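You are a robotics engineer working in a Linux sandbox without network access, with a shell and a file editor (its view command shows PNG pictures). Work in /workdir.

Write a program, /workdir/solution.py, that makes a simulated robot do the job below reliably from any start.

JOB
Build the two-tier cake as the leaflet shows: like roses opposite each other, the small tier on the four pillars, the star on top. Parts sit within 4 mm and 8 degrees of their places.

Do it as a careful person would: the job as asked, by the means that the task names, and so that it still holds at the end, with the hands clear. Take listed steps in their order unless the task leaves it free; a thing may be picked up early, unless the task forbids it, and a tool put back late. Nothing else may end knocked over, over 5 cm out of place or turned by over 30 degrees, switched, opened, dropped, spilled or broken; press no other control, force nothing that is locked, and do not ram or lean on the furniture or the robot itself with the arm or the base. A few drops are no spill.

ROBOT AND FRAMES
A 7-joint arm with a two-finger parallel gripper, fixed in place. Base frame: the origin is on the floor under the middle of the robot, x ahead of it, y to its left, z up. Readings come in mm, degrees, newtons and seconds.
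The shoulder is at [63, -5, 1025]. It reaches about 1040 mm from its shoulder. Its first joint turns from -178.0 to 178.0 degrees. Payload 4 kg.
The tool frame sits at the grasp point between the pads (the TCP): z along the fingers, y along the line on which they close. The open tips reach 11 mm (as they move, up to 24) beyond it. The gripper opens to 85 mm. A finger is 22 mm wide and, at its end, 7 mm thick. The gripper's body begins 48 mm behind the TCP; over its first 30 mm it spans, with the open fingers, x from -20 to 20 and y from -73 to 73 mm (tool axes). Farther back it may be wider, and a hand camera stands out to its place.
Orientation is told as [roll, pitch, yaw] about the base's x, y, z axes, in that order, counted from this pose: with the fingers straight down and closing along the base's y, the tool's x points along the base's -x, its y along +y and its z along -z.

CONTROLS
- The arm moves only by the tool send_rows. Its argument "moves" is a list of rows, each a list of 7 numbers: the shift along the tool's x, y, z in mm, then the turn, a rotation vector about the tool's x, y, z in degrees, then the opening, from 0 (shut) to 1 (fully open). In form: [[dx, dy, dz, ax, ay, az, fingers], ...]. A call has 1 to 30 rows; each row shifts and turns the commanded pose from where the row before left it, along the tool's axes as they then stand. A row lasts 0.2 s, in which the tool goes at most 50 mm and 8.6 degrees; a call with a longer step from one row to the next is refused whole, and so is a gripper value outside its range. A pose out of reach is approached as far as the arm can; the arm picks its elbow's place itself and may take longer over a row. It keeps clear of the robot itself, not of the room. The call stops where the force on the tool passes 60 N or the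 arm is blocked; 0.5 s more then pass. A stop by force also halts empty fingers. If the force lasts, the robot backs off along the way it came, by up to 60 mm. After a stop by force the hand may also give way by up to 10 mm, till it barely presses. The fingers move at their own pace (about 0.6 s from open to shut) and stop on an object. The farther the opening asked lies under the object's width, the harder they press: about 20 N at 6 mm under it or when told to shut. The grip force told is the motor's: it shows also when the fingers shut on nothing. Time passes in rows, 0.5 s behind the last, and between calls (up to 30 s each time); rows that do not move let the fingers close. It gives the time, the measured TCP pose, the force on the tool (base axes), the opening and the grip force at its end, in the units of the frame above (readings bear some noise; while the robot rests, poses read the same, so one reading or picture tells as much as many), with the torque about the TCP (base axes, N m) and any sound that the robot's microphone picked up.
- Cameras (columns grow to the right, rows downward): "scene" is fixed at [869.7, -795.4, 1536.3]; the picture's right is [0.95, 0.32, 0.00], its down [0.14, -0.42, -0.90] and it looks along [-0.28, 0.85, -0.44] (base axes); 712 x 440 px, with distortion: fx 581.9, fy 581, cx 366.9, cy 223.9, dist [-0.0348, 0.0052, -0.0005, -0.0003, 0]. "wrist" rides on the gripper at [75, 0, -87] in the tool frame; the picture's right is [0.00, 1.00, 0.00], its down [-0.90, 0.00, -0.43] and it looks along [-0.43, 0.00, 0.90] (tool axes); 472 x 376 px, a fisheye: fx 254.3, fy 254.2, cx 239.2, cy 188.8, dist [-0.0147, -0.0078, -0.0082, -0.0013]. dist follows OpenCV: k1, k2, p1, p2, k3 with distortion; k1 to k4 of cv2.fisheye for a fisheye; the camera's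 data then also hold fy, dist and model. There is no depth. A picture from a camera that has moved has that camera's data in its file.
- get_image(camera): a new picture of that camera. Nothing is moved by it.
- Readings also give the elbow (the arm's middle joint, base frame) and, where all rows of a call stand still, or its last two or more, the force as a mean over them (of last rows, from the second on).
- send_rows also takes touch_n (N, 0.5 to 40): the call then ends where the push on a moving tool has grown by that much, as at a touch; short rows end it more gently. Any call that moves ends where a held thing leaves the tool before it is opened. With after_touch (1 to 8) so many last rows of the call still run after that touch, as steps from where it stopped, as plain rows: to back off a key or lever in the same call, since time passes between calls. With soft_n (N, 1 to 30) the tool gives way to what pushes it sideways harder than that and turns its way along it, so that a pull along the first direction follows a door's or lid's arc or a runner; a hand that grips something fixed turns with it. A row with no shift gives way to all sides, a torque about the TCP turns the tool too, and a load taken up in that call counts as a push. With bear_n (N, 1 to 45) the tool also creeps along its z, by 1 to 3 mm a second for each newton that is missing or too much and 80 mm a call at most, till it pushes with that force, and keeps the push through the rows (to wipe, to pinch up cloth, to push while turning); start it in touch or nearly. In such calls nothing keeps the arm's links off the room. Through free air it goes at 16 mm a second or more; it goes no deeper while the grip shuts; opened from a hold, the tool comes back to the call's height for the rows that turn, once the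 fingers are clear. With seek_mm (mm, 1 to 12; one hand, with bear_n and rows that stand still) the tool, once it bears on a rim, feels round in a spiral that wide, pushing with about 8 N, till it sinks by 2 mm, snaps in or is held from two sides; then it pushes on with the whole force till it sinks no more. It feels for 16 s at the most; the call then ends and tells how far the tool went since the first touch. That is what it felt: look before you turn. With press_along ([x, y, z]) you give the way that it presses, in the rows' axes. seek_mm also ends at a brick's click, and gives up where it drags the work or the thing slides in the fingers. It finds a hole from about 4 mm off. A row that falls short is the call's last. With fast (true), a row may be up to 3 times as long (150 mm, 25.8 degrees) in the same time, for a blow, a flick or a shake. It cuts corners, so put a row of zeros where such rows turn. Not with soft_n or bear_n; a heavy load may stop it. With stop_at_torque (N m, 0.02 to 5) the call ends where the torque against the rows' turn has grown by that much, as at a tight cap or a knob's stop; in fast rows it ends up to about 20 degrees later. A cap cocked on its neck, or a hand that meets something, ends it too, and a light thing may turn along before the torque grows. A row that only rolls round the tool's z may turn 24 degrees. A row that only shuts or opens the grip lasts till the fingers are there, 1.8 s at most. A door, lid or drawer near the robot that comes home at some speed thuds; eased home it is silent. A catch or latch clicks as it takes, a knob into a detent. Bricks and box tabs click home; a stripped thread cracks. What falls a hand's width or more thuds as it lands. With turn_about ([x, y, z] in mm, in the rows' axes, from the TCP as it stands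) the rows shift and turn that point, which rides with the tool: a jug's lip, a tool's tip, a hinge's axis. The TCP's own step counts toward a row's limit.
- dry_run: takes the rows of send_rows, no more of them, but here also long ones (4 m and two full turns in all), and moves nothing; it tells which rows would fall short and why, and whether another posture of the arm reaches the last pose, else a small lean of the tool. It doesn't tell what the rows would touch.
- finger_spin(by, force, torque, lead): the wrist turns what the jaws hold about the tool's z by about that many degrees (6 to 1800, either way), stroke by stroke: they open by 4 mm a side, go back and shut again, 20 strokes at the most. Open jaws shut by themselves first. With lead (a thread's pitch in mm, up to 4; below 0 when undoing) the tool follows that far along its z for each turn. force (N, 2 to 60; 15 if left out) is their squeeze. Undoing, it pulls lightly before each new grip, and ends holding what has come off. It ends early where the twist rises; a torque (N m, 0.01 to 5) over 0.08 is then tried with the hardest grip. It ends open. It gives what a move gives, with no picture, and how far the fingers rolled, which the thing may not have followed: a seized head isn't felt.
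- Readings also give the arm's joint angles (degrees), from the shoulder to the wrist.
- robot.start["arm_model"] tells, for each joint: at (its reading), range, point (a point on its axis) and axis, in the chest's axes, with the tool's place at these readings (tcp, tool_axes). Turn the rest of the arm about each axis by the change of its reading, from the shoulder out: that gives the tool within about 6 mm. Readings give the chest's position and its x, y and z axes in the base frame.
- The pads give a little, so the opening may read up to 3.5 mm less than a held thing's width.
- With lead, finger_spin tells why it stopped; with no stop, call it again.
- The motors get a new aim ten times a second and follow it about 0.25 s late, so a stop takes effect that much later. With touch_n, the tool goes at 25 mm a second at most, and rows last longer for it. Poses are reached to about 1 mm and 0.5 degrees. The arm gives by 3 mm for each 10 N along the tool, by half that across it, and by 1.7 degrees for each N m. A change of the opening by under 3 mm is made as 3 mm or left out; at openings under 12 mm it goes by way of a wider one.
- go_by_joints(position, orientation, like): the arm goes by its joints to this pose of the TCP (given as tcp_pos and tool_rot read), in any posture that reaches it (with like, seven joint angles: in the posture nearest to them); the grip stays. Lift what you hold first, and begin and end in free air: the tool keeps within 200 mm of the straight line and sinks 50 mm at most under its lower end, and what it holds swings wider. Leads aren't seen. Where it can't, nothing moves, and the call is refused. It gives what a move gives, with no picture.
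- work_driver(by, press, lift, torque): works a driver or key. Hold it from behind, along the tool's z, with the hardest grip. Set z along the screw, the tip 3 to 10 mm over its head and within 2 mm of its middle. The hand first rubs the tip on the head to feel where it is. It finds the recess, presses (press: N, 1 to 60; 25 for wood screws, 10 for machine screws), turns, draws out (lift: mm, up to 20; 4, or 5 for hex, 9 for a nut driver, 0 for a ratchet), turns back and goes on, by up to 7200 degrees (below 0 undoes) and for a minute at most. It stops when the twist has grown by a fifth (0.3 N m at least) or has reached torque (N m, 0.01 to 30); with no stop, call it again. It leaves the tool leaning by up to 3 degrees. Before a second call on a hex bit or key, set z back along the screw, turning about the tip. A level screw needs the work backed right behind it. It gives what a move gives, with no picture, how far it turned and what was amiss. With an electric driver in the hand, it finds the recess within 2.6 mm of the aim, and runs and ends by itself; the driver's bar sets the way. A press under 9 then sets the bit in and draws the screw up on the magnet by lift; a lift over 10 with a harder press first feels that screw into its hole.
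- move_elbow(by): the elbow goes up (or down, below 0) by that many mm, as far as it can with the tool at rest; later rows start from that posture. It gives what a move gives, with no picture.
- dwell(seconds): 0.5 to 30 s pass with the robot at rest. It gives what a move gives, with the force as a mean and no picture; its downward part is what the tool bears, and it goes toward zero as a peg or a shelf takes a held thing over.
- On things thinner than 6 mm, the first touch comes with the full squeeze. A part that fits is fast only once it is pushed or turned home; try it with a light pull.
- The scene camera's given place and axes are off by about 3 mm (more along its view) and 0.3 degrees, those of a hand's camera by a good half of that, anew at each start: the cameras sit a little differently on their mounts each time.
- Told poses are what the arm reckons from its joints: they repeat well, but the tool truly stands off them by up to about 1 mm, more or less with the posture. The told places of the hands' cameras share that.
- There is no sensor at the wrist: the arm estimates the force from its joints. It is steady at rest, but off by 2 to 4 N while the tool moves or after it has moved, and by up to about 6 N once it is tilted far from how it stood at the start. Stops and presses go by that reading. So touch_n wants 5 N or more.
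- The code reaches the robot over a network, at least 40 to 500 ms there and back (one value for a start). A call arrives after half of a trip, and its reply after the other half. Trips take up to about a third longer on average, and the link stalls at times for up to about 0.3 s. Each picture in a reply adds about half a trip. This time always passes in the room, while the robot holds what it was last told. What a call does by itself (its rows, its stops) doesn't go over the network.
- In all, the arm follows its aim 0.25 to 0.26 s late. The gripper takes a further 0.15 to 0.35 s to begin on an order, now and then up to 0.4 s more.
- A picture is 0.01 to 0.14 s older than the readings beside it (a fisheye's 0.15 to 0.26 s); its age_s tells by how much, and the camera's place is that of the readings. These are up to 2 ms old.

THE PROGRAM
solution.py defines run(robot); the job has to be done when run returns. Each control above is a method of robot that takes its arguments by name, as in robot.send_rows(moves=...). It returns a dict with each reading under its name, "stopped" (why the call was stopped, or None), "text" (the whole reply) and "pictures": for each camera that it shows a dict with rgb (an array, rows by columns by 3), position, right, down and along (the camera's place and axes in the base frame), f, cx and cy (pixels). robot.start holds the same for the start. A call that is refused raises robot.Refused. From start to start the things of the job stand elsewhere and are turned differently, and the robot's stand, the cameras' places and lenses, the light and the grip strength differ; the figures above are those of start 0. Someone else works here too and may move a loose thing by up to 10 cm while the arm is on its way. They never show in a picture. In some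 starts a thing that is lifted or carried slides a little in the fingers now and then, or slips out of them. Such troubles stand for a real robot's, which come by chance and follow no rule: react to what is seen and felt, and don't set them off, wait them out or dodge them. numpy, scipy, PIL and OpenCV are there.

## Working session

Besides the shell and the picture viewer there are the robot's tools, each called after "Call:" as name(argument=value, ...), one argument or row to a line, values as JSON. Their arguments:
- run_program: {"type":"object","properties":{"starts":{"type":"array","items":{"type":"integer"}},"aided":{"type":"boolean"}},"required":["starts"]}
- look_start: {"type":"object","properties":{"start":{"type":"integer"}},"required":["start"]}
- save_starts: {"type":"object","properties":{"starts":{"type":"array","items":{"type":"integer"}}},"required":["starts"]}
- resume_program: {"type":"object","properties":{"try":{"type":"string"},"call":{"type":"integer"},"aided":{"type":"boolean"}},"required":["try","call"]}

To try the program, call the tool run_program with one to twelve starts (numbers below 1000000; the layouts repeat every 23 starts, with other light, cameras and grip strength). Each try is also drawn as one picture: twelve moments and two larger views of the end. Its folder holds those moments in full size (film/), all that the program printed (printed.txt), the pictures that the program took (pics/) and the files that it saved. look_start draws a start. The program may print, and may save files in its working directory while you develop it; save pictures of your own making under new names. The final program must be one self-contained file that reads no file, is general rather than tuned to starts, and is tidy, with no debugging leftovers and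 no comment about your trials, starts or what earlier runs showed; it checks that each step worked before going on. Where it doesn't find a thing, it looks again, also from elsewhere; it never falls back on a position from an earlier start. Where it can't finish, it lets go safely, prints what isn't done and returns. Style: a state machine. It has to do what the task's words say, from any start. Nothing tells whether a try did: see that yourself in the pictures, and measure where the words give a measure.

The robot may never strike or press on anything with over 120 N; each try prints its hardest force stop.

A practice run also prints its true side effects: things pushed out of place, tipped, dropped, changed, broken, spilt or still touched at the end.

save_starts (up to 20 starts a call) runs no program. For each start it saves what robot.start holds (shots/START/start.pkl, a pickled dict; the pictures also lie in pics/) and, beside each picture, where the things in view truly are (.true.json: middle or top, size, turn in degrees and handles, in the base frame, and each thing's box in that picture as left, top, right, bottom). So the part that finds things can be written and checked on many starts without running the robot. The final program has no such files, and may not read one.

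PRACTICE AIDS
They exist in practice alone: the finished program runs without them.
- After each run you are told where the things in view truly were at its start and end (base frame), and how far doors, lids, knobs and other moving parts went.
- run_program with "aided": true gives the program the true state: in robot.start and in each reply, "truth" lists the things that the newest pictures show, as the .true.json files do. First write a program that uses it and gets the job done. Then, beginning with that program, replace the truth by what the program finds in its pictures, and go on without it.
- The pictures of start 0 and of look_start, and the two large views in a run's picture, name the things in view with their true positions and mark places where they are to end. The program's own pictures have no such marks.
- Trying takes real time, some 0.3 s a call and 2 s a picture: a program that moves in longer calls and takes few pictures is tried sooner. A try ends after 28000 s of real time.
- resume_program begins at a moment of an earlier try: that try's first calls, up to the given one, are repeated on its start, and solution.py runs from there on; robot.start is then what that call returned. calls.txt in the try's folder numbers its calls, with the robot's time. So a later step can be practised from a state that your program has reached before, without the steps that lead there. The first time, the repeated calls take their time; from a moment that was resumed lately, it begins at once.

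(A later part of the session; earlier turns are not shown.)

```bash
cd /workdir && cat src/g_plan.py
```

```text
# --------------------------------------------------------------------------------------
# The parts and the room
# --------------------------------------------------------------------------------------
class Kind:
    """A sort of part, made of round pieces (start, end, radius) along its axis."""

    def __init__(self, name, pieces):
        self.name, self.pieces, self.tip = name, pieces, pieces[-1][1]
        self.spheres = np.pad(np.concatenate([
            ring(radius, 12 if radius < 30 else 36) + along * Z for start, end, radius in pieces
            for along in np.linspace(start, end, 2 + int((end - start) / 15))]), ((0, 0), (0, 1)))

    def solids(self, pose):
        if self is STAR:
            return [Box(pose, (-STAR_RADIUS, STAR_RADIUS), (-6, 6), (-STAR_RADIUS - 3, STAR_TIP))]
        return [Cylinder(pose.p, pose.axis, radius, start, end)
                for start, end, radius in self.pieces]


ROSE = Kind("rose", [(ROSE_TOP, ROSE_BASE, ROSE_RADIUS), (ROSE_BASE, ROSE_TIP, 2.5)])
PILLAR = Kind("pillar", [(PILLAR_TOP, PILLAR_CAP, 4.0), (PILLAR_CAP, PILLAR_BASE, PILLAR_RADIUS),
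                         (PILLAR_BASE, PILLAR_TIP, 5.5)])
STAR = Kind("star", [(-STAR_RADIUS, STAR_RADIUS, STAR_RADIUS), (STAR_RADIUS, STAR_TIP, 2.5)])
TIER = Kind("small tier", [(0.0, PLATE_THICKNESS, PLATE_RADIUS),
                           (PLATE_THICKNESS, TIER_HEIGHT, TIER_RADIUS + 3)])

# A part in the hand: its pose in the tool frame and its width between the pads.
Load = namedtuple("Load", "kind hold width cost")


def loads(kind, width, slants, depths, offsets=(0,), along=0.0, skew=0.0):
    """Ways to hold a part by the point that far along its axis, skew to the pads by that angle.

    Slants (from the fingers to the axis) and depths (beyond the TCP) come with their costs."""
    return [Load(kind, Pose(np.array([offset, 0.0, depth]), turn(Z, skew) @ turn(Y, slant))
                 .times(Pose(-along * Z, np.eye(3))), width,
                 slants[slant] + depths[depth] + abs(offset) / 10)
            for slant, depth, offset in itertools.product(slants, depths, offsets)]


# For inserting, a part is held so that the wrist camera sees its tip. Any hold will do for
# laying it down somewhere better: by the head's sides, by the stem, or by the head's ends.
ANY_SLANT = {side * slant: abs(slant - 90) / 60 for side in (-1, 1) for slant in range(30, 166, 15)}
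STEEP_SLANT = {side * slant: abs(slant - 90) / 30 for side in (-1, 1) for slant in (72, 90, 108)}
TO_INSERT = {
    ROSE: loads(ROSE, 26.0, {20: 0.0, 28: 0.1, 12: 0.3, 36: 0.7}, {15: 0.0, 19: 0.2}, (0, -3)),
    PILLAR: loads(PILLAR, 22.0, {0: 0.0, 12: 0.5}, {0: 0.0, 8: 0.5}),
    STAR: loads(STAR, STAR_THICKNESS, {20: 0.0, 28: 0.4}, {16: 0.0}),
}
TO_LAY = {
    ROSE: loads(ROSE, 26.0, ANY_SLANT, {17: 0.0, 20: 0.2, 23: 1.0})
    + loads(ROSE, 5.0, ANY_SLANT, {19: 2.0, 22: 2.3}, along=26.0)
    + [load for skew, depth in ((25, 19), (45, 19), (68, 28), (90, 28)) for side in (-1, 1)
       for load in loads(ROSE, 27.0, STEEP_SLANT, {depth: 1.5 + skew / 45}, (0, -5, 5),
                         skew=side * skew)],
}


# The small tier bears no squeeze, so its plate is only wedged: it lies on the lower fingertip
# and levers against the upper pad. The fingers close while they lie parallel to the plate,
# which meanwhile tips about the stand's far edge. Stages: opening, plate's tilt, hand's pitch.
WEDGE_REACH, WEDGE_GAP, WEDGE_RELEASE, WEDGE_DROOP = 53.0, 6.5, 14.0, 13.0
WEDGE_STAGES = [(66.0, -2.0, 0.0), (50.0, 3.0, 0.0), (36.0, 4.0, 2.0), (24.0, 5.5, 4.0),
                (13.0, 6.5, 7.0), (WEDGE_GAP, 10.0, 4.0), (WEDGE_GAP, 12.5, 0.0),
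                (WEDGE_GAP, 15.0, -2.0)]


class Wedge(namedtuple("Wedge", "angle offset side")):
    """A hold on the plate from that angle in the tier's frame, that far off the tier's middle."""

    @property
    def overhang(self):
        """How far the fingertip's nearest point passes the tier's middle."""
        return self.offset - np.clip(self.offset, -FINGER_WIDTH / 2, FINGER_WIDTH / 2)

    def way(self, tier):
        """From the point that bears the plate to the tier's middle."""
        return -tier.R @ heading(self.angle - np.degrees(np.arcsin(self.overhang / WEDGE_REACH)))

    def tipped(self, tier, tilt, edge=STAND_RADIUS):
        """The level tier, raised on the hand's side about an edge that far beyond its middle."""
        way = self.way(tier)
        return tier.turned(np.cross(Z, way), tilt, tier.p + edge * way)

    def tool(self, tier, opening, tilt, pitch, edge=STAND_RADIUS):
        """The tool pose whose lower fingertip bears the tipped plate."""
        tipped, pitched = self.tipped(tier, tilt, edge), turn(np.cross(Z, self.way(tier)), pitch)
        forward, up = -pitched @ tier.R @ heading(np.float64(self.angle)), pitched @ Z
        left = np.cross(up, forward)
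        return Pose(tipped.p - WEDGE_REACH * self.way(tipped) + (self.offset - self.overhang) * left
                    - finger_tip(opening) * forward + opening / 2 * up, axes(forward, self.side * left))


def around(part, hold, rolls):
    """The tool poses that hold the part in that way, rolled about the part's axis."""
    return [Pose(part.p, part.R @ roll).times(hold.inverse()) for roll in turn(Z, rolls)]


def upright(kind, tip, across=X):
    """The pose of a part that stands with its tip there."""
    return Pose(tip + kind.tip * Z, axes(-Z, across))


def fixtures(bench):
    """The furniture and the fixed things that stand by the rack."""
    left, right, front, back = RACK_OUTLINE
    far = 2000.0
    return {
        "counter": [Box(bench, (COUNTER_END, far), (COUNTER_FRONT, far), (-far, 0))],
        "rack": [Box(bench, (left, right), (front, back), (0, RACK_HEIGHT))],
        "side table": [Box(bench, (-far, COUNTER_END + 15), (-270, far), (-far, -20))],
        "shelf": [Box(bench, (COUNTER_END - 100, far), (425, far), (0, 315))],
        "fountain kit": [Box(bench, (158, 212), (-80, 77), (0, 10)),
                         Cylinder(bench.apply([184, -48, 0]), Z, 14, 0, 152),
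                         Cylinder(bench.apply([184, 42, 0]), Z, 27, 0, 156),
                         Cylinder(bench.apply([332, 12, 0]), Z, 95, 0, 45),
                         Box(bench, (440, far), (COUNTER_FRONT, far), (0, 200)),
                         Box(bench, (280, far), (205, far), (0, 290))],
    }


def cake_solids(cake):
    return [Cylinder(cake.p, Z, CAKE_RADIUS + 2, -CAKE_HEIGHT, 1),
            Cylinder(cake.p, Z, BOARD_RADIUS, -CAKE_HEIGHT, 14 - CAKE_HEIGHT)]


def leaflet_solids(face):
    half = LEAFLET_WIDTH / 2 + 6
    return [Box(face, (-half, half), (0, LEAFLET_LENGTH + 6), (-120, 4))]


# --------------------------------------------------------------------------------------
# Planning
# --------------------------------------------------------------------------------------
FIRM = ("counter", "rack")      # things that a light touch does no harm


class Planner:
    """Chooses poses and ways that are in reach and clear of things: {name: solids}."""

    def __init__(self, arm):
        self.arm, self.kinematics, self.things = arm, arm.kinematics, {}

    def gaps(self, poses, opening, load=None, ignored=()):
        """For each tool pose, how far the hand and its load stay from everything."""
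        spheres = hand_spheres(opening)
        if load is not None:
            held = load.kind.spheres.copy()
            held[:, :3] = load.hold.apply(held[:, :3])
            spheres = np.vstack([spheres, held])
        solids = [solid for name, solids in self.things.items() if name not in ignored
                  for solid in solids]
        return clearance(solids, *stacked(poses), spheres)

    def costs(self, options, opening, least, ample, load=None, ignored=()):
        """The cost of each option, a list of tool poses: inf if too tight or out of reach."""
        count = len(options[0])
        poses = [pose for option in options for pose in option]
        result = self.kinematics.strain(poses).reshape(-1, count).max(1)
        tightness = np.zeros(len(options))
        loose = [name for name in self.things if name not in FIRM]
        for (left_out, enough), stage in itertools.product(
                ((loose, least + 3), ([*FIRM, *ignored], ample)), range(count)):
            alive = np.flatnonzero(np.isfinite(result))
            if len(alive):
                gaps = self.gaps([options[i][stage] for i in alive], opening, load, left_out)
                tightness[alive] = np.maximum(tightness[alive], (enough - gaps) / (enough - least))
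                result[tightness > 1] = np.inf
        return result + 3 * tightness ** 2

    def detours(self, poses):
        """The cost of the wrist's turn from where it is to each pose."""
        joints = self.kinematics.solve(*stacked([self.arm.aim] + poses))[0]
        return np.abs(joints[1:] - joints[0])[:, 4:].max(1) / 180

    def viewpoint(self, eye, target, load=None):
        """A tool pose from which the camera, at or above eye, shows the target well."""
        rows = {-0.25: 0.0, -0.05: 0.1, -0.45: 0.3}
        choices = list(itertools.product(rows, np.arange(0.0, 360.0, 20.0)))
        for rise in (0, 30, 60, 110):
            poses = [Pose(eye + rise * Z, axes(target - eye - rise * Z, heading(roll))
                          @ axes([0, row, 1], X).T).times(self.arm.camera.inverse())
                     for row, roll in choices]
            costs = self.costs([[pose] for pose in poses], self.arm.opening, 20, 35, load)
            costs += self.detours(poses) + [rows[row] for row, _ in choices]
            if costs.min() < 4:
                return poses[costs.argmin()]
        return None

    def ways(self, start, goal, level):
        """Curves from start to goal, the most direct first; level ones turn only about z."""
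        joints = self.kinematics.solve(*stacked([start, goal]))[0]
        distance = length(goal.p - start.p)
        inward = -self.kinematics.outward((start.p + goal.p) / 2)
        for rise, pull, (early, late) in itertools.product(
                (0, 50, 110, 180, 270), (0, 110, -110), ((0, 1), (0.25, 0.75), (0.5, 1), (0, 0.5))):
            count = int(8 + (distance + 2 * rise) / 12 + np.abs(joints[1] - joints[0]).max() / 4)
            t = np.linspace(0, 1, count)[:, None]
            top = max(start.p[2], goal.p[2]) + rise
            handles = [p + (top - p[2]) * Z * (rise > 0) + pull * inward for p in (start.p, goal.p)]
            places = ((1 - t) ** 3 * start.p + 3 * t * (1 - t) ** 2 * handles[0]
                      + 3 * t ** 2 * (1 - t) * handles[1] + t ** 3 * goal.p)
            share = np.clip((t - early) / (late - early), 0, 1)
            share = share ** 2 * (3 - 2 * share)
            if level or start.gap(goal)[1] < 25:
                whole = Rotation.from_matrix(start.R.T @ goal.R).as_rotvec()
                rotations = start.R @ Rotation.from_rotvec(share * whole).as_matrix()
            else:
                rotations = self.kinematics.rotations(joints[0] + share * (joints[1] - joints[0]))
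            rotations[-1] = goal.R
            yield [Pose(p, R) for p, R in zip(places, rotations)]

    def route(self, start, goal, load):
        """A clear way from start (left out) to goal, or None."""
        ends = self.gaps([start, goal], self.arm.opening, load)
        for path in self.ways(start, goal, load is not None and load.kind is TIER):
            places, rotations = stacked(path)
            joints, strain = self.kinematics.solve(places, rotations)
            entered = np.isfinite(strain).argmax()
            if (not np.isfinite(strain[entered:]).all()
                    or np.abs(np.diff(joints[entered:], axis=0)).max(initial=0) > 70):
                continue
            wanted = np.minimum(18, np.minimum(ends[0] - 2 + 0.2 * length(places - start.p),
                                               ends[1] - 2 + 0.2 * length(places - goal.p)))
            if (self.gaps(path, self.arm.opening, load) > wanted).all():
                return path[1:]
        return None

    def home(self):
        """An easy pose high over the counter's front."""
        outward = self.kinematics.outward(self.arm.aim.p)
        return Pose(self.kinematics.shoulder + 430 * outward + 190 * Z,
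                    axes(-Z * cos(15) + outward * sin(15), outward))

    def travel(self, goal, load=None):
        """Moves through free air to the goal, if need be by way of another posture."""
        arm = self.arm
        path = self.route(arm.aim, goal, load)
        if path is None or not arm.reaches(path):
            if load is not None and load.kind is TIER:
                raise Trouble("no level way for the small tier")
            self.reset_posture(load)
            path = self.route(arm.aim, goal, load)
            if path is None or not arm.reaches(path):
                raise Trouble("no clear way to the next pose")
        if not arm.glide(path):
            raise Trouble(f"the arm did not arrive ({arm.stopped})")

    def reset_posture(self, load):
        arm, home = self.arm, self.home()
        path = self.route(arm.aim, home, load)
        if path is None or not arm.reaches(path):
            path = self.route(arm.aim, Pose(home.p, arm.aim.R), load)
        if path is None or not (arm.glide(path) or arm.pose.p[2] > home.p[2] - 40):
            raise Trouble("no clear way up")
        arm.jump(home, self.kinematics.solve(*stacked([home]))[0][0])

    def pick_options(self, name, parts, load, rolls, least=2.0):
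        """The tool poses that take the part, at any of its poses, in that way; and their costs."""
        grasps = [grasp for part in parts for grasp in around(part, load.hold, rolls)]
        options = [[grasp, grasp.shifted(-18 * grasp.axis), grasp.shifted(-APPROACH * grasp.axis),
                    grasp.shifted(20 * Z), grasp.shifted(45 * Z)] for grasp in grasps]
        return grasps, load.cost + self.costs(options, load.width + SPARE_OPENING, least,
                                              least + 10, ignored=[name])

    def insert_options(self, load, hole, depth, across=None):
        """The tool poses that hold the load with its tip in the hole's mouth, and their costs."""
        rolls = np.arange(0.0, 360.0, 10.0) if across is None else np.array([0.0, 180.0])
        tools = around(upright(load.kind, hole, X if across is None else across), load.hold, rolls)
        options = [[tool.shifted(-depth * Z), tool.shifted(-depth * Z - 30 * tool.axis),
                    tool.shifted(HOVER * Z), tool.shifted(60 * Z)] for tool in tools]
        return tools, self.costs(options, load.width + SPARE_OPENING, 4, 14)

    def resting_places(self, name, kind, bench):
        """Poses in which the part could lie free, with the cost of taking it up to insert it."""
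        height = kind.pieces[1 if kind is PILLAR else 0][2] + 1.5
        spots = [(x, -52, RACK_HEIGHT + height) for x in range(-100, 101, 25)]
        spots += [(x, y, height) for x in range(-110, 111, 55) for y in (90, 130, 170)]
        parts = [Pose(bench.apply(spot), axes(heading(bench.yaw + angle), Z))
                 for spot in spots for angle in np.arange(0.0, 360.0, 22.5)]
        others = [solid for key, solids in self.things.items() for solid in solids
                  if key not in (name, *FIRM)]
        free = np.minimum(clearance(others, *stacked(parts), kind.spheres), 12 + 9 * clearance(
            self.things["rack"], *stacked(parts), kind.spheres))
        parts = [part for part, gap in zip(parts, free) if gap > 14]
        again = np.min([self.pick_options(name, parts, load, np.array([0.0, 180.0]))[1]
                        .reshape(-1, 2).min(1) for load in TO_INSERT[kind]], axis=0)
        costs = np.minimum(again, 6.0) + (np.maximum(45 - free[free > 14], 0) / 20) ** 2
        order = np.argsort(costs)
        chosen = np.r_[order[:12], order[12::8]]
        return [parts[i] for i in chosen], costs[chosen]

    def lay_options(self, name, load, places):
        """The tool poses that lay the load at one of these resting places, and their costs."""
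        tools, costs = self.pick_options(name, places[0], load._replace(cost=0.0),
                                         np.array([0.0, 180.0]))
        return tools, costs + np.repeat(places[1], 2)

    def plan_pick(self, name, part, choices, onward, rolls):
        """The cheapest (cost, tool pose, load), counting the cost onward(load); or None."""
        best = (np.inf, None, None)
        for load in sorted(choices, key=lambda load: load.cost):
            if load.cost >= best[0]:
                break
            grasps, costs = self.pick_options(name, [part], load, rolls)
            costs += self.detours(grasps) / 3
            if costs.min() < best[0]:
                best = min(best, (costs.min() + onward(load), grasps[costs.argmin()], load),
                           key=lambda plan: plan[0])
        return best if np.isfinite(best[0]) else None

    def plan_tier(self, tier, seat):
        """(wedge, the tier's pose on the pillars) for each way to carry it, the best first."""
        wedges = [Wedge(angle, offset, side) for angle in np.arange(0.0, 360.0, 5.0)
                  for offset in (0, -8, 8, -16, 16, -24, 24, -32, 32) for side in (-1, 1)]
        wide, closed, lifted = WEDGE_STAGES[0], WEDGE_STAGES[-4], WEDGE_STAGES[-1]
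        start = [wedge.tool(tier, *wide) for wedge in wedges]
        costs = self.costs([[tool, tool.shifted(-APPROACH * tool.axis),
                             tool.shifted(-APPROACH * tool.axis + 40 * Z)] for tool in start],
                           wide[0], 2.0, 8, ignored=["small tier"])
        costs += self.costs([[wedge.tool(tier, *closed), wedge.tool(tier, *lifted).shifted(130 * Z)]
                             for wedge in wedges], closed[0], 2.0, 8, ignored=["small tier"])
        costs += [(wedge.offset / 16) ** 2 for wedge in wedges]
        wedges, start, costs = zip(*[entry for entry in zip(wedges, start, costs) if np.isfinite(entry[2])])
        plans = [(wedge, Pose(seat.p, seat.R @ turn(Z, 90.0 * quarter)))
                 for wedge in wedges for quarter in range(4)]
        ends = [wedge.tool(goal, WEDGE_RELEASE, -1.0, 0.0) for wedge, goal in plans]
        costs = np.repeat(costs, 4) + self.costs(
            [[tool, tool.shifted(-40 * tool.axis), tool.shifted(65 * Z)] for tool in ends],
            WEDGE_RELEASE, 1.5, 6)
        costs += [tool.gap(end)[1] / 90 for tool, end in zip((tool for tool in start for _ in range(4)), ends)]
        return [plans[i] for i in np.argsort(costs) if np.isfinite(costs[i])], np.sort(costs)
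```

```bash
cd /workdir && cat src/h_job.py src/z_run.py; cat dev/hooks.py dev/skip.py dev/run.py
```

```text
# --------------------------------------------------------------------------------------
# The job
# --------------------------------------------------------------------------------------
State = enum.Enum("State", "SURVEY CHOOSE FIND PICK LAY INSERT FETCH_TIER SET_TIER CHECK "
                           "RECOVER FINISH DONE")
Step = namedtuple("Step", "name kind colour hole")
Part = namedtuple("Part", "kind colour pose")

# The leaflet's steps. Holes count as in CAKE_HOLES; the star's plane holds the yellow roses.
STEPS = [Step("back pink rose", ROSE, "pink", 1), Step("left yellow rose", ROSE, "yellow", 2),
         Step("right yellow rose", ROSE, "yellow", 0), Step("front pink rose", ROSE, "pink", 3),
         Step("back left pillar", PILLAR, None, 5), Step("back right pillar", PILLAR, None, 4),
         Step("front left pillar", PILLAR, None, 6), Step("front right pillar", PILLAR, None, 7),
         Step("small tier", TIER, None, None), Step("star", STAR, None, None)]
SEATED = {ROSE: ROSE_TIP - ROSE_BASE, PILLAR: PILLAR_TIP - PILLAR_BASE, STAR: 40.0}
GUIDED = {ROSE: 20.0, PILLAR: 66.0, STAR: 25.0}      # how deep a tip goes while it is held
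PILLAR_HEIGHT = PILLAR_BASE - PILLAR_CAP


class Job:
    def __init__(self, robot):
        self.arm = Arm(robot)
        self.planner = Planner(self.arm)
        self.things = self.planner.things
        self.cake = self.bench = self.tier = None
        self.parts = {}                     # the loose parts by name
        self.names = (f"part {number}" for number in itertools.count())
        self.done, self.tries = [], {}
        self.step = self.target = self.load = self.places = None

    def run(self):
        state = State.SURVEY
        while state is not State.DONE:
            try:
                state = getattr(self, state.name.lower())()
            except Trouble as trouble:
                print(f"{self.step.name if self.step else 'survey'}: {trouble}")
                state = State.FINISH if state is State.RECOVER else State.RECOVER

    # ---- looking ------------------------------------------------------------------------
    def look_from(self, eye, target):
        """A view of the target from about there, as a list that is empty if there is none."""
        pose = self.planner.viewpoint(eye, target, self.load)
        if pose is None:
            return []
        self.planner.travel(pose, self.load)
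        return [self.arm.look()]

    def look_round(self, target, height, radius, count, first=0.0):
        """Views of the target from a circle above it."""
        angles = bearing(self.arm.kinematics.outward(target)) + first + np.arange(count) * 360 / count
        return [view for eye in target + height * Z + radius * heading(angles)
                for view in self.look_from(eye, target)]

    def on_counter(self, point):
        x, y, z = self.bench.local(point)
        return COUNTER_END < x < 440 and COUNTER_FRONT < y < 330 and 2 < z < CAKE_HEIGHT + 40

    def beside_cake(self, point):
        return self.on_counter(point) and self.cake.local(point)[0] < -BOARD_RADIUS - 20

    def note(self, part):
        """Enters a loose part, in place of an earlier entry for it."""
        for name, known in list(self.parts.items()):
            if known.kind is part.kind and length(known.pose.p - part.pose.p) < 20:
                self.forget(name)
        name = next(self.names)
        self.parts[name], self.things[name] = part, part.kind.solids(part.pose)
        return name

    def forget(self, name):
        self.parts.pop(name, None)
        self.things.pop(name, None)

    def note_roses(self, views):
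        """Enters the loose roses that the views show; returns the names of the well seen ones."""
        seated = [self.hole(step) for step in self.done if step.kind is ROSE]
        sockets = self.bench.apply(flat(RACK_ROSE_SOCKETS) + (RACK_HEIGHT - SOCKET_DEPTH) * Z)
        names = []
        for colour in ("pink", "yellow"):
            for head in find_heads(views, colour, self.on_counter):
                if any(length(head - 12 * Z - hole) < 12 for hole in seated):
                    continue
                pose = lying_rose(views, colour, head, self.bench.p[2])
                for socket in sockets[length(head - ROSE_TIP * Z - sockets) < 7]:
                    pose = upright(ROSE, np.r_[head[:2], socket[2]])
                if pose is not None:
                    names.append(self.note(Part(ROSE, colour, pose)))
        return names

    def hole(self, step):
        """The mouth of the hole that the step's part goes into."""
        if step.kind is STAR:
            return self.tier.p + TIER_HEIGHT * Z
        return self.cake.apply(CAKE_HOLES[step.hole])

    # ---- states -------------------------------------------------------------------------
    def survey(self):
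        """Finds the large tier, calibrates the camera on it and maps the bench."""
        arm, planner = self.arm, self.planner
        self.things["counter"] = [Cylinder(np.zeros(3), Z, 3000, 0, COUNTER_HEIGHT + 160)]
        home, views, cake = planner.home(), [], None
        for angle in (0, 35, -35, 70, -70, 105, -105):
            planner.travel(home.turned(Z, angle, arm.kinematics.shoulder))
            views.append(arm.look())
            cake = find_cake(views[-1], COUNTER_HEIGHT + CAKE_HEIGHT)
            if cake is not None:
                break
        else:
            raise Trouble("the large tier is not in sight")

        outward = arm.kinematics.outward(cake.p)
        for distance, tilt, swing, twist in ((220, 15, 0, 0), (240, 15, 0, 80), (240, 15, 0, -80),
                                             (230, 42, 0, 0), (250, 35, -60, -50), (250, 35, 60, 50)):
            way = turn(Z, swing) @ outward
            rotation = axes(-Z * cos(tilt) + way * sin(tilt), way) @ turn(Z, twist)
            sight = unit(rotation @ arm.camera.R @ [0, -0.2, 1])
            pose = Pose(cake.p - distance * sight - rotation @ arm.camera.p, rotation)
            if np.isfinite(planner.costs([[pose]], arm.opening, 5, 6)[0]):
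                planner.travel(pose)
                views.append(arm.look())
        cake, misfit = calibrate(views, cake)
        if misfit > 1.5:
            raise Trouble("the pictures of the large tier disagree")

        counter = cake.p[2] - CAKE_HEIGHT
        bench = find_rack(views, counter, cake)
        for angle in (-35, -55, 35, 55):
            if bench is None:
                spot = Pose(cake.p, np.eye(3)).turned(Z, angle, arm.kinematics.shoulder).p
                views += self.look_from(spot + 280 * Z, spot)
                bench = find_rack(views, counter, cake)
        if bench is None:
            raise Trouble("the rack is not in sight")
        self.bench, self.cake = bench, nearest_quarter(cake, bench.yaw)
        leaflet = find_leaflet(views, bench, cake)
        if leaflet is None:
            raise Trouble("the leaflet is not in sight")
        self.things.update(fixtures(bench), cake=cake_solids(cake), leaflet=leaflet_solids(leaflet))
        self.things["rack's load"] = [Box(bench, (-130, 130), (-20, 20), (0, 140))]

        for x, y in ((-90, -70), (100, -70), (100, 130), (-90, 130)):
            views += self.look_from(bench.apply([x, y, 310]), bench.apply([x, 0.8 * y, 0]))
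        self.bench = bench = refine_rack(views, bench) or bench
        self.things.update(fixtures(bench))
        del self.things["rack's load"]
        floor = (RACK_HEIGHT - SOCKET_DEPTH) * Z
        for socket in flat(RACK_PILLAR_SOCKETS):
            self.note(Part(PILLAR, None, upright(PILLAR, bench.apply(socket + floor))))
        self.note(Part(STAR, None, upright(STAR, bench.apply(floor), bench.R[:, 0])))
        self.note_roses(views[-4:])
        self.tier = find_tier(views, counter + STAND_HEIGHT, bench.yaw, self.beside_cake)
        if self.tier is not None:
            self.things["small tier"] = TIER.solids(self.tier)
        return State.CHOOSE

    def choose(self):
        """Takes up the leaflet's next step."""
        self.step = next((step for step in STEPS if step not in self.done), None)
        if self.step is None:
            return State.FINISH
        self.tries[self.step] = self.tries.get(self.step, 0) + 1
        if self.tries[self.step] > 6:
            return State.FINISH
        return State.FETCH_TIER if self.step.kind is TIER else State.FIND

    def candidates(self):
        names = [name for name, part in self.parts.items()
                 if (part.kind, part.colour) == (self.step.kind, self.step.colour)]
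        return sorted(names, key=lambda name: (name != self.target,
                                               length(self.parts[name].pose.p - self.cake.p)))

    def find(self):
        """Measures the pose of a part for the present step."""
        self.arm.grip(FULL_OPENING)
        if self.step.kind is not ROSE:
            self.target = self.candidates()[0]
            self.look_round(self.parts[self.target].pose.p, 190, 80, 3)
            return State.PICK
        if not self.candidates():
            self.note_roses([view for x, y in itertools.product((-120, 20, 150), (-80, 50, 180))
                             for view in self.look_from(self.bench.apply([x, y, 290]),
                                                        self.bench.apply([x, y, 0]))])
        if not self.candidates():
            raise Trouble("no such part is in sight")
        name = self.candidates()[0]
        place = self.parts[name].pose.p
        self.forget(name)
        seen = self.note_roses(self.look_round(place, 230, 80, 3, 60.0 * self.tries[self.step]))
        seen = [name for name in seen if name in self.candidates()
                and length(self.parts[name].pose.p - place) < 40]
        if not seen:
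            raise Trouble("the part is not where it was")
        self.target = seen[0]
        return State.PICK

    def pick(self):
        """Takes the part: so that it can be inserted, or else so that it can be laid down."""
        arm, planner, name = self.arm, self.planner, self.target
        kind, colour, pose = self.parts[name]
        rolls = np.array([0.0, 180.0]) if kind is STAR else np.arange(0.0, 360.0, 10.0)
        plan = planner.plan_pick(name, pose, TO_INSERT[kind],
                                 lambda load: self.insert_options(load)[1].min(), rolls)
        self.places = None
        if kind in TO_LAY and (plan is None or plan[0] > 2.5 + self.tries[self.step]):
            places = planner.resting_places(name, kind, self.bench)
            other = planner.plan_pick(name, pose, TO_LAY[kind], lambda load: planner.lay_options(
                name, load, places)[1].min(), rolls)
            if other is not None and (plan is None or other[0] < plan[0]):
                plan, self.places = other, places
        if plan is None:
            raise Trouble("the part can not be reached")
        _, grasp, load = plan

        arm.grip(load.width + SPARE_OPENING)
        planner.travel(grasp.shifted(-APPROACH * grasp.axis))
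        view = arm.look()
        if kind is ROSE and not rose_shows(view, colour, pose):
            raise Trouble("the part has moved")
        if not arm.straight(grasp, step=5.0, touch_n=8):
            raise Trouble("the fingers met something")
        arm.grip(0)
        self.load = load
        if abs(arm.opening - load.width) > 5:
            raise Trouble(f"the fingers shut to {arm.opening} mm")
        self.forget(name)
        arm.look()
        arm.straight(grasp.shifted(45 * Z), step=8.0)
        self.check_load()
        arm.look()
        return State.INSERT if self.places is None else State.LAY

    def check_load(self):
        if self.arm.opening < min(self.load.width / 2, self.load.width - 2.5):
            self.load = None
            raise Trouble("the part has left the fingers")

    def let_go(self):
        """Opens the fingers a little and draws them back."""
        arm, width = self.arm, self.load.width
        arm.grip(width + SPARE_OPENING)
        self.load = None
        arm.look()
        arm.straight(arm.aim.shifted(-APPROACH * arm.aim.axis), step=10.0)

    def lay(self):
        """Lays the part down where it can be taken up better."""
        arm, load = self.arm, self.load
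        tools, costs = self.planner.lay_options(self.target, load, self.places)
        tool = tools[costs.argmin()]
        self.planner.travel(tool.shifted(30 * Z), load)
        self.check_load()
        arm.straight(tool, step=5.0, touch_n=6)
        self.let_go()
        self.target = self.note(Part(load.kind, self.step.colour, tool.times(load.hold)))
        return State.CHOOSE

    def insert_options(self, load):
        across = self.cake.R[:, 0] if load.kind is STAR else None
        return self.planner.insert_options(load, self.hole(self.step), GUIDED[load.kind], across)

    def insert(self):
        """Guides the tip into its hole along the line of sight, lowers the part and lets go."""
        arm, step, kind = self.arm, self.step, self.step.kind
        hole = self.hole(step)
        tools, costs = self.insert_options(self.load)
        tool = tools[(costs + self.planner.detours(tools) / 3).argmin()]
        across = tool.times(self.load.hold).R[:, 0]
        away = unit((hole - tool.apply(arm.camera.p)) * [1, 1, 0])
        self.planner.travel(tool.shifted(HOVER * Z + 6 * away), self.load)
        for _ in range(4):
            self.check_load()
            view = arm.look()
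            part = view.tool.times(self.load.hold)
            if kind is ROSE:
                part = held_rose(view, step.colour, part)
            if part is None:
                raise Trouble("the part's tip does not show")
            hole = dark_spot(view, hole, PILLAR_HOLE if kind is PILLAR else ROSE_HOLE, 5.0)
            if hole is None:
                raise Trouble("the hole is not where it was")
            self.load = self.load._replace(hold=view.tool.inverse().times(part))
            tool = upright(kind, hole, across).times(self.load.hold.inverse())
            if angle_between(part.axis, -Z) < 2.5:
                break
            arm.straight(tool.shifted(HOVER * Z + 6 * away), step=8.0, swing=3.0)

        tip = part.p + kind.tip * part.axis
        sight, mouth = unit(tip - view.eye), arm.aim.shifted(hole - tip)
        path = line(arm.aim, mouth.shifted(-7 * sight), 5.0)
        path += line(path[-1], mouth.shifted(-1 * Z), 2.5)
        path += line(path[-1], mouth.shifted(-GUIDED[kind] * Z), 4.0)
        arm.follow(path, touch_n=5)
        arm.look()
        print('depth', mouth.p[2] - arm.pose.p[2])
        if mouth.p[2] - arm.pose.p[2] < 0.45 * GUIDED[kind]:
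            raise Trouble("the part does not go into its hole")
        self.let_go()
        return State.CHECK

    def check(self):
        """Makes sure that the step's part sits in its place."""
        step = self.step
        if step.kind is not TIER:
            seat = upright(step.kind, self.hole(step) - SEATED[step.kind] * Z, self.cake.R[:, 0])
            self.things[step.name] = step.kind.solids(seat)
        else:
            seat = self.tier
        self.arm.grip(FULL_OPENING)
        views = self.look_round(seat.p, 200, 90, 2, 90.0)
        self.done.append(step)
        return State.CHOOSE

    def fetch_tier(self):
        """Pinches the small tier's plate and lifts it off its stand."""
        arm, planner = self.arm, self.planner
        arm.grip(FULL_OPENING)
        views = self.look_round(self.tier.p + 25 * Z, 210, 40, 3)
        self.tier = find_tier(views, self.bench.p[2] + STAND_HEIGHT, self.bench.yaw, self.beside_cake)
        if self.tier is None:
            raise Trouble("the small tier is not where it was")
        self.things["small tier"] = TIER.solids(self.tier)
        plans = planner.plan_tier(self.tier, self.cake.shifted(PILLAR_HEIGHT * Z))
        if not plans:
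            raise Trouble("the plate can not be reached")
        grasp, load, self.seat = plans[0]
        way = unit(grasp.axis * [1, 1, 0])
        arm.grip(TIER_OPENING)
        planner.travel(grasp.shifted(-APPROACH * way))
        arm.look()
        if not arm.straight(grasp, step=5.0, touch_n=7):
            raise Trouble("the fingers met something")
        arm.look()
        for opening in (32, 22, 13, 0):
            arm.grip(opening)
        self.load = load
        arm.look()
        self.check_load()
        del self.things["small tier"]
        lifted = self.tier.times(load.hold.inverse())
        arm.straight(lifted.shifted(40 * Z), step=4.0, swing=1.5)
        arm.look()
        return State.SET_TIER

    def set_tier(self):
        """Lowers the plate's holes over the pillars' pegs."""
        arm, load = self.arm, self.load
        tool = self.seat.times(load.hold.inverse())
        self.planner.travel(tool.shifted(35 * Z), load)
        self.check_load()
        arm.look()
        arm.straight(tool.shifted(16 * Z), step=4.0)
        arm.look()
        arm.straight(tool.shifted(1 * Z), step=2.0, touch_n=6)
        arm.look()
        arm.grip(TIER_RELEASE)
        self.load = None
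        arm.look()
        arm.straight(arm.aim.shifted(-50 * arm.aim.axis), step=6.0)
        arm.look()
        self.tier = self.seat
        self.things["small tier"] = TIER.solids(self.tier)
        return State.CHECK

    def recover(self):
        if self.load is not None:
            return State.FINISH
        return State.CHOOSE if self.step else State.FINISH

    def finish(self):
        missing = [step.name for step in STEPS if step not in self.done]
        print("Not done: " + ", ".join(missing) if missing else "The cake is built.")
        return State.DONE


def run(robot):
    Job(robot).run()


# ===== development hooks =====
import pickle as _pk
np.set_printoptions(precision=1, suppress=True, linewidth=200)
_LOG = []
_STATE = {'call': 0, 'truth': None, 'tag': ''}
class _Spy:
    def __init__(s, robot): s._r = robot; s.start = robot.start; s.Refused = robot.Refused
    def __getattr__(s, name):
        f = getattr(s._r, name)
        def call(**k):
            _STATE['call'] += 1
            o = f(**k)
            if 'truth' in o: _STATE['truth'] = o['truth']
            if name == 'dry_run':
                if 'fall short' in o['text']: print('   dry:', o['text'][:260])
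            elif name != 'get_image':
                _STATE['last'] = {a: b for a, b in o.items() if a not in ('pictures', 'truth')}
                _CALLS.append('%d %s n=%s %s t=%s p=%s r=%s F=%s T=%s w=%s g=%s j=%s %s %s' % (_STATE['call'], name, len(k.get('moves', [])), {a: b for a, b in k.items() if a != 'moves'}, o.get('time_s'), o.get('tcp_pos'), o.get('tool_rot'), o.get('ft_force'), o.get('ft_torque'), o.get('grip_width'), o.get('grip_force'), o.get('joint angles'), o.get('stopped'), [l for l in o['text'].split('\n') if l.split(':')[0] not in _STD]))
                extra = [l for l in o['text'].split('\n') if l.split(':')[0] not in _STD and 'joints allow' not in l and 'mean force' not in l and not l.startswith('stopped')]
                if o.get('stopped') or extra: print('   call', _STATE['call'], (o.get('stopped') or '')[:70], extra, o.get('ft_force'))
            return o
        return call
_CALLS = []
_STD = ('time_s', 'tcp_pos', 'tool_rot', 'ft_force', 'ft_torque', 'grip_width', 'grip_force', 'joint angles', 'elbow', 'chest position', 'chest axes')
_look = Arm.look
def _spy_look(self):
    v = _look(self)
    import inspect
    v.tag = _STATE['tag'] or '/'.join(f.function for f in inspect.stack()[1:4][::-1])
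    v.n = len(_LOG)
    _LOG.append(dict(tag=v.tag, call=_STATE['call'], rgb=v.rgb.astype(np.uint8), told=tuple(v.told), tool=tuple(v.tool), opening=v.opening, focal=v.focal, centre=v.centre, lens=v.lens, mount=self.mount.copy(), truth=_STATE['truth'], last=_STATE.get('last'), hold=(lambda l: l and tuple(l.hold))(getattr(_STATE.get('job'),'load',None)), step=(lambda x: x and x.name)(getattr(_STATE.get('job'),'step',None))))
    return v
Arm.look = _spy_look
def _save():
    _pk.dump(_LOG, open('views.pkl', 'wb'))
    open('moves.txt', 'w').write('\n'.join(_CALLS))
_SKIP = ("back pink rose", "left yellow rose", "right yellow rose", "front pink rose")
import time as _time, traceback as _tb
_SKIP = globals().get('_SKIP', ())
def _wrap(name):
    f = getattr(Job, name)
    def g(self):
        t = _time.process_time(); c = _STATE['call']; n = len(_LOG); r = None
        try:
            r = f(self); return r
        finally:
            l = self.load; x = ''
            if l is not None: x = 'hold %s ax %s w %s' % (l.hold.p, l.hold.axis.round(2).tolist(), self.arm.opening)
            if name in ('find',) and self.target in self.parts: p = self.parts[self.target].pose; x = '%s tilt %.0f' % (self.bench.local(p.p), angle_between(p.axis, -Z))
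            _NOTES.append('%s/%s c%d v%d-%d cpu%.0f t%s %s' % (self.step.name if self.step else '', name, c, n, len(_LOG), _time.process_time() - t, (_STATE.get('last') or {}).get('time_s'), x))
    setattr(Job, name, g)
_NOTES = []
for _s in State:
    if hasattr(Job, _s.name.lower()): _wrap(_s.name.lower())
_print = print
def print(*a):
    _NOTES.append('      ' + ' '.join(map(str, a))); _print(*a)
def run(robot):
    job = Job(_Spy(robot)); _STATE['job'] = job
    for s in _SKIP: STEPS.remove([x for x in STEPS if x.name == s][0])
    try: job.run()
    except Exception: print(_tb.format_exc()[-1500:])
    finally:
        _save(); open('notes.txt', 'w').write('\n'.join(_NOTES) + '\n')
        _pk.dump(dict(cake=job.cake and tuple(job.cake), bench=job.bench and tuple(job.bench), tier=job.tier and tuple(job.tier), mount=job.arm.mount), open('job.pkl', 'wb'))
```

```bash
cd /workdir && cat t5.py t7.py t8.py sv.py tr.py offline.py; cat dev/x0.py dev/x1.py; ls runs; ls runs/026_start0 runs/012_start0
```

```text
from offline import *
from tools_view import truth, load
import time,sys
class Fake:
    def __init__(s,st): s.start=st
def world(s):
    T=truth(s); st=[t for t in T if 'star' in t['name']][0]; B=level_pose(*st['centre'][:2],850,-45)
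    arm=Arm(Fake(load(s))); P=Planner(arm); arm.aim=P.home()
    P.things.update(fixtures(B)); L=[t for t in T if 'large' in t['name']]
    cake=nearest_quarter(level_pose(*L[0]['centre'][:2],932,L[0]['yaw']),-45)
    P.things['cake']=cake_solids(cake); P.things['leaflet']=leaflet_solids(leaflet_frame(B,-280,max(215,B.local(cake.p)[1]+140),0))
    tier=Pose(B.apply([-541,0,45]),B.R); P.things['tier']=TIER.solids(tier)
    for i,(x,y) in enumerate(RACK_PILLAR_SOCKETS): P.things['p%d'%i]=PILLAR.solids(upright(PILLAR,B.apply([x,y,5])))
    P.things['star']=STAR.solids(upright(STAR,B.apply([0,0,5]),B.R[:,0]))
    R=[]
    for t in T:
        if 'rose' in t['name']:
            ax=heading(t['yaw']+90)*sin(t['tilt'])-Z*cos(t['tilt']); c=np.array(t['centre'])
            if 60<t['tilt']<80: c[2]+=2
            R.append((t['name'][0],Pose(c-15.5*ax,axes(ax,Z+.01*X)))); P.things['r%d'%(len(R)-1)]=ROSE.solids(R[-1][1])
    if s==7: R.append(('p',Pose(B.apply([120,31+4,13]),axes(heading(113.),Z)))); P.things['r3']=ROSE.solids(R[-1][1])
    return P,B,cake,tier,R
if __name__=='__main__':
  sl=lambda l:np.degrees(np.arctan2(l.hold.R[0,2],l.hold.R[2,2])).round()
  for s in map(int,sys.argv[1:]) if len(sys.argv)>1 else range(23):
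    P,B,cake,tier,R=world(s); t0=time.time(); out=[]
    for i,(c,r) in enumerate(R):
        n='r%d'%i; hole=cake.apply(CAKE_HOLES[0 if c=='y' else 1])
        pl=P.plan_pick(n,r,TO_INSERT[ROSE],lambda l:P.insert_options(l,hole,20)[1].min(),np.arange(0,360,15.))
        if pl is not None and pl[0]<3.5: out.append('%s direct %d %.1f'%(c,sl(pl[2]),pl[0])); continue
        places=P.resting_places(n,ROSE,B)
        pl=P.plan_pick(n,r,TO_LAY[ROSE],lambda l:P.lay_options(n,l,places)[1].min(),np.arange(0,360,15.))
        if pl is None: out.append(c+' NONE %s'%B.local(r.p)); continue
        t,co=P.lay_options(n,pl[2],places); k=co.argmin(); q=places[0][k//2]
        out.append('%s lay %d/%d w%d %.1f>(%d,%d,a%d %.1f)'%(c,angle_between(pl[2].hold.axis,Z),np.degrees(np.arcsin(pl[2].hold.axis[1])).round(),pl[2].width,pl[0],*B.local(q.p)[:2],wrap(bearing(q.axis)+45),places[1][k//2]))
    print('%2d'%s,' | '.join(out),'t%.0f'%(time.time()-t0),flush=True)
from t5 import *
for s in map(int,sys.argv[1:]) if len(sys.argv)>1 else range(23):
    P,B,cake,tier,R=world(s); t0=time.time()
    for k in list(P.things):
        if k[0] in 'rp' and k!='rack': del P.things[k]
    P.things['small tier']=P.things.pop('tier')
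    for i,h in enumerate(cake.apply(CAKE_HOLES)):
        k=ROSE if i<4 else PILLAR
        P.things['s%d'%i]=k.solids(upright(k,h-SEATED[k]*Z))
    plans,c=P.plan_tier(tier,cake.shifted(48*Z))
    print(s,len(plans),[(int(w.angle),w.offset,w.side,round(wrap(g.yaw+45)),float(round(x,1))) for (w,g),x in zip(plans[:4],c)],"t%.1f"%(time.time()-t0))
from t5 import *
A=np.arange(0,360,10.)
print('      '+''.join('%d'%(a//100) for a in A)); print('      '+''.join('%d'%(a//10%10) for a in A))
for s in map(int,sys.argv[1:]) if len(sys.argv)>1 else range(23):
    P,B,cake,tier,R=world(s); t0=time.time()
    for k in list(P.things):
        if k[0] in 'rp' and k!='rack': del P.things[k]
    del P.things['tier']
    for i,h in enumerate(cake.apply(CAKE_HOLES)):
        k=ROSE if i<4 else PILLAR
        P.things['s%d'%i]=k.solids(upright(k,h-SEATED[k]*Z))
    rows=[]
    for T,st,back in ((tier,WEDGE_STAGES[0],45),(Pose(cake.p+48*Z,B.R),(14,-1,0),35)):
      for side in (-1,1):
        row=''
        for a in A:
            t=Wedge(a,side).tool(T,*st); ps=[t,t.shifted(-back*t.axis),t.shifted(60*Z)]
            k=P.kinematics.strain(ps).max(); g=P.gaps(ps,st[0],ignored=['s%d'%i for i in range(8)]).min()
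            row+='#' if g<2 else '.' if not np.isfinite(k) else '%d'%min(k,9)
        rows.append(row)
    print('%2d    '%s+'  '.join(rows))
# usage: sv.py run i j k-l ...  -> sheet of logged views
from offline import *
import sys
a=sys.argv[1:]; V=views(a[0]); idx=[]; kw=dict(cols=3,scale=1.0); cr=None
for s in a[1:]:
    if s.startswith('c='): kw['cols']=int(s[2:])
    elif s.startswith('s='): kw['scale']=float(s[2:])
    elif s.startswith('r='): cr=int(s[2:])
    elif '-' in s: x,y=map(int,s.split('-')); idx+=range(x,min(y+1,len(V)))
    else: idx.append(int(s))
ims=[bgr(V[i]) if cr is None else crop(V[i],V[i].tool.apply([5,0,45]),cr) for i in idx]
sheet(ims,labels=['%d %s'%(i,V[i].tag.split('/')[-1]) for i in idx],**kw)
# truth changes over the views of an aided run
from offline import *
import sys
V=views(sys.argv[1]); seen=set()
for v in V:
    for t in v.truth or []:
        k=(t['name'],tuple(t['centre']),t.get('tilt'))
        if k not in seen and (v.n>10 or len(sys.argv)>2): print(v.n,v.tag.split('/')[-2:],v.last['time_s'],t['name'],t['centre'],t['yaw'],t.get('tilt'))
        seen.add(k)
import pickle, glob, json, numpy as np, cv2
import lib
from lib import *
np.set_printoptions(precision=1, suppress=True, linewidth=200)
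def views(run, mount=None):
    if not run.startswith('runs'): run=glob.glob('/workdir/runs/%s_*'%run)[0]
    L=pickle.load(open(run+'/views.pkl','rb')); out=[]
    for n,d in enumerate(L):
        v=View.__new__(View); v.rgb=d['rgb'].astype(np.float32); v.told=Pose(*d['told']); v.tool=Pose(*d['tool']); v.opening=d['opening']
        v.focal,v.centre,v.lens=d['focal'],d['centre'],d['lens']; v.mount=d['mount'] if mount is None else mount; v.tag=d['tag']; v.tints={}; v.n=n; v.call=d['call']; v.last=d['last']; v.hold=d.get('hold') and Pose(*d['hold']); v.step=d.get('step')
        t=d['truth']; v.truth=t['things'] if isinstance(t,dict) else t
        out.append(v)
    return out
def bgr(v): return np.ascontiguousarray(v.rgb.astype(np.uint8)[...,::-1])
def sheet(ims,out='/workdir/v/a.png',cols=4,scale=1.0,labels=None):
    ims=[cv2.resize(i,None,fx=scale,fy=scale,interpolation=cv2.INTER_CUBIC if scale>1 else cv2.INTER_AREA) for i in ims]
    ims=[i if i.ndim==3 else cv2.cvtColor(i,cv2.COLOR_GRAY2BGR) for i in ims]
    if labels:
        for i,l in zip(ims,labels): cv2.putText(i,str(l),(3,13),0,.45,(0,0,0),3); cv2.putText(i,str(l),(3,13),0,.45,(0,255,0),1)
    h=max(i.shape[0] for i in ims); w=max(i.shape[1] for i in ims)
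    ims=[cv2.copyMakeBorder(i,0,h-i.shape[0],0,w-i.shape[1],0) for i in ims]
    while len(ims)%cols: ims.append(np.zeros_like(ims[0]))
    cv2.imwrite(out,np.vstack([np.hstack(ims[i:i+cols]) for i in range(0,len(ims),cols)]))
def crop(v,pt,r=40,im=None):
    c=v.project(np.array(pt,float)) if len(pt)==3 else pt
    return cv2.getRectSubPix(bgr(v) if im is None else im,(2*r+1,2*r+1),(round(float(c[0])),round(float(c[1]))))
np.set_printoptions(precision=1, suppress=True, linewidth=200)
class RawArm(Arm):
    def __init__(self, robot):
        self.robot = robot; self.read(robot.start); self.aim = self.pose; self.asked = min(self.opening, FULL_OPENING)
    def read(self, reply):
        Arm.read(self, reply); self.reply = reply
    def tell(self, tag, what='small'):
        o = self.robot.get_image(camera='wrist'); t = o.get('truth') or []
        t = t['things'] if isinstance(t, dict) else t
        print(tag, self.pose.p, 'w', self.opening, 'g', self.reply['grip_force'], 'F', self.force, self.reply['ft_torque'], self.stopped, [(x['centre'], x['yaw'], x['tilt']) for x in t if what in x['name']])
    def tier(self):
        t = self.robot.get_image(camera='wrist')['truth']; t = t['things'] if isinstance(t, dict) else t
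        return [x for x in t if 'small' in x['name']][0]
def face(arm, head, r, pitch, z, centre):
    way = heading(np.array(float(head))); fwd = way * cos(pitch) - Z * sin(pitch)
    return Pose(np.r_[centre[:2], z] - r * way - 24 * fwd, axes(fwd, arm.aim.R[:, 0])), way
def run(robot):
    arm = RawArm(robot); arm.asked = 66
    c = np.array([256., 503., 895.])
    way = heading(np.array(110.)); left = np.cross(Z, way); x = arm.aim.R[:, 0].copy()
    tip = lambda o: np.sqrt(57.0 ** 2 - (o / 2 - 5.5) ** 2) - 32.0
    def hand(tau, p, o):
        pivot = c + 36 * way
        contact = pivot + turn(left, tau) @ (-89 * way)
        R = turn(left, p); fwd, up = R @ way, R @ Z
        return Pose(contact - tip(o) * fwd + o / 2 * up, axes(fwd, x))
    arm.grip(66)
    g = hand(-2, 0, 66).shifted(-1.5 * way)
    arm.straight(g.shifted(-45 * way), step=8.0, swing=3)
    arm.straight(g, step=4.0); arm.tell('in')
    for o, tau, p in ((50, 3, 0), (36, 4, 2), (24, 5.5, 4), (13, 6.5, 7)):
        arm.grip(o); arm.straight(hand(tau, p, o), step=2.0, swing=1.5); arm.tell(o)
    arm.grip(6.5); arm.tell(6.5)
    for tau, p in ((10, 4), (12.5, 0), (15, -2)):
        arm.straight(hand(tau, p, 6.5), step=1.5, swing=1); arm.tell('arc')
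    arm.straight(arm.aim.shifted(30 * Z), step=4.0); arm.tell('up')
    robot.dwell(seconds=10); arm.rest(); arm.tell('rest')
002_start1
004_start1
005_start1
006_start8
007_start23
007_start26
007_start30
007_start34
007_start35
007_start39
007_start40
007_start44
008_start9
009_start9
010_start9
011_start9
012_start0
013_start0
014_start0
015_start0
016_start0
017_start0
018_start0
019_start0
020_start0
021_start0
022_start0
023_start0
024_start0
025_start0
026_start0
runs/012_start0:
calls.txt
film
film.png
job.pkl
moves.txt
notes.txt
pics
printed.txt
solution.py
views.pkl

runs/026_start0:
calls.txt
film
film.png
pics
printed.txt
solution.py
```

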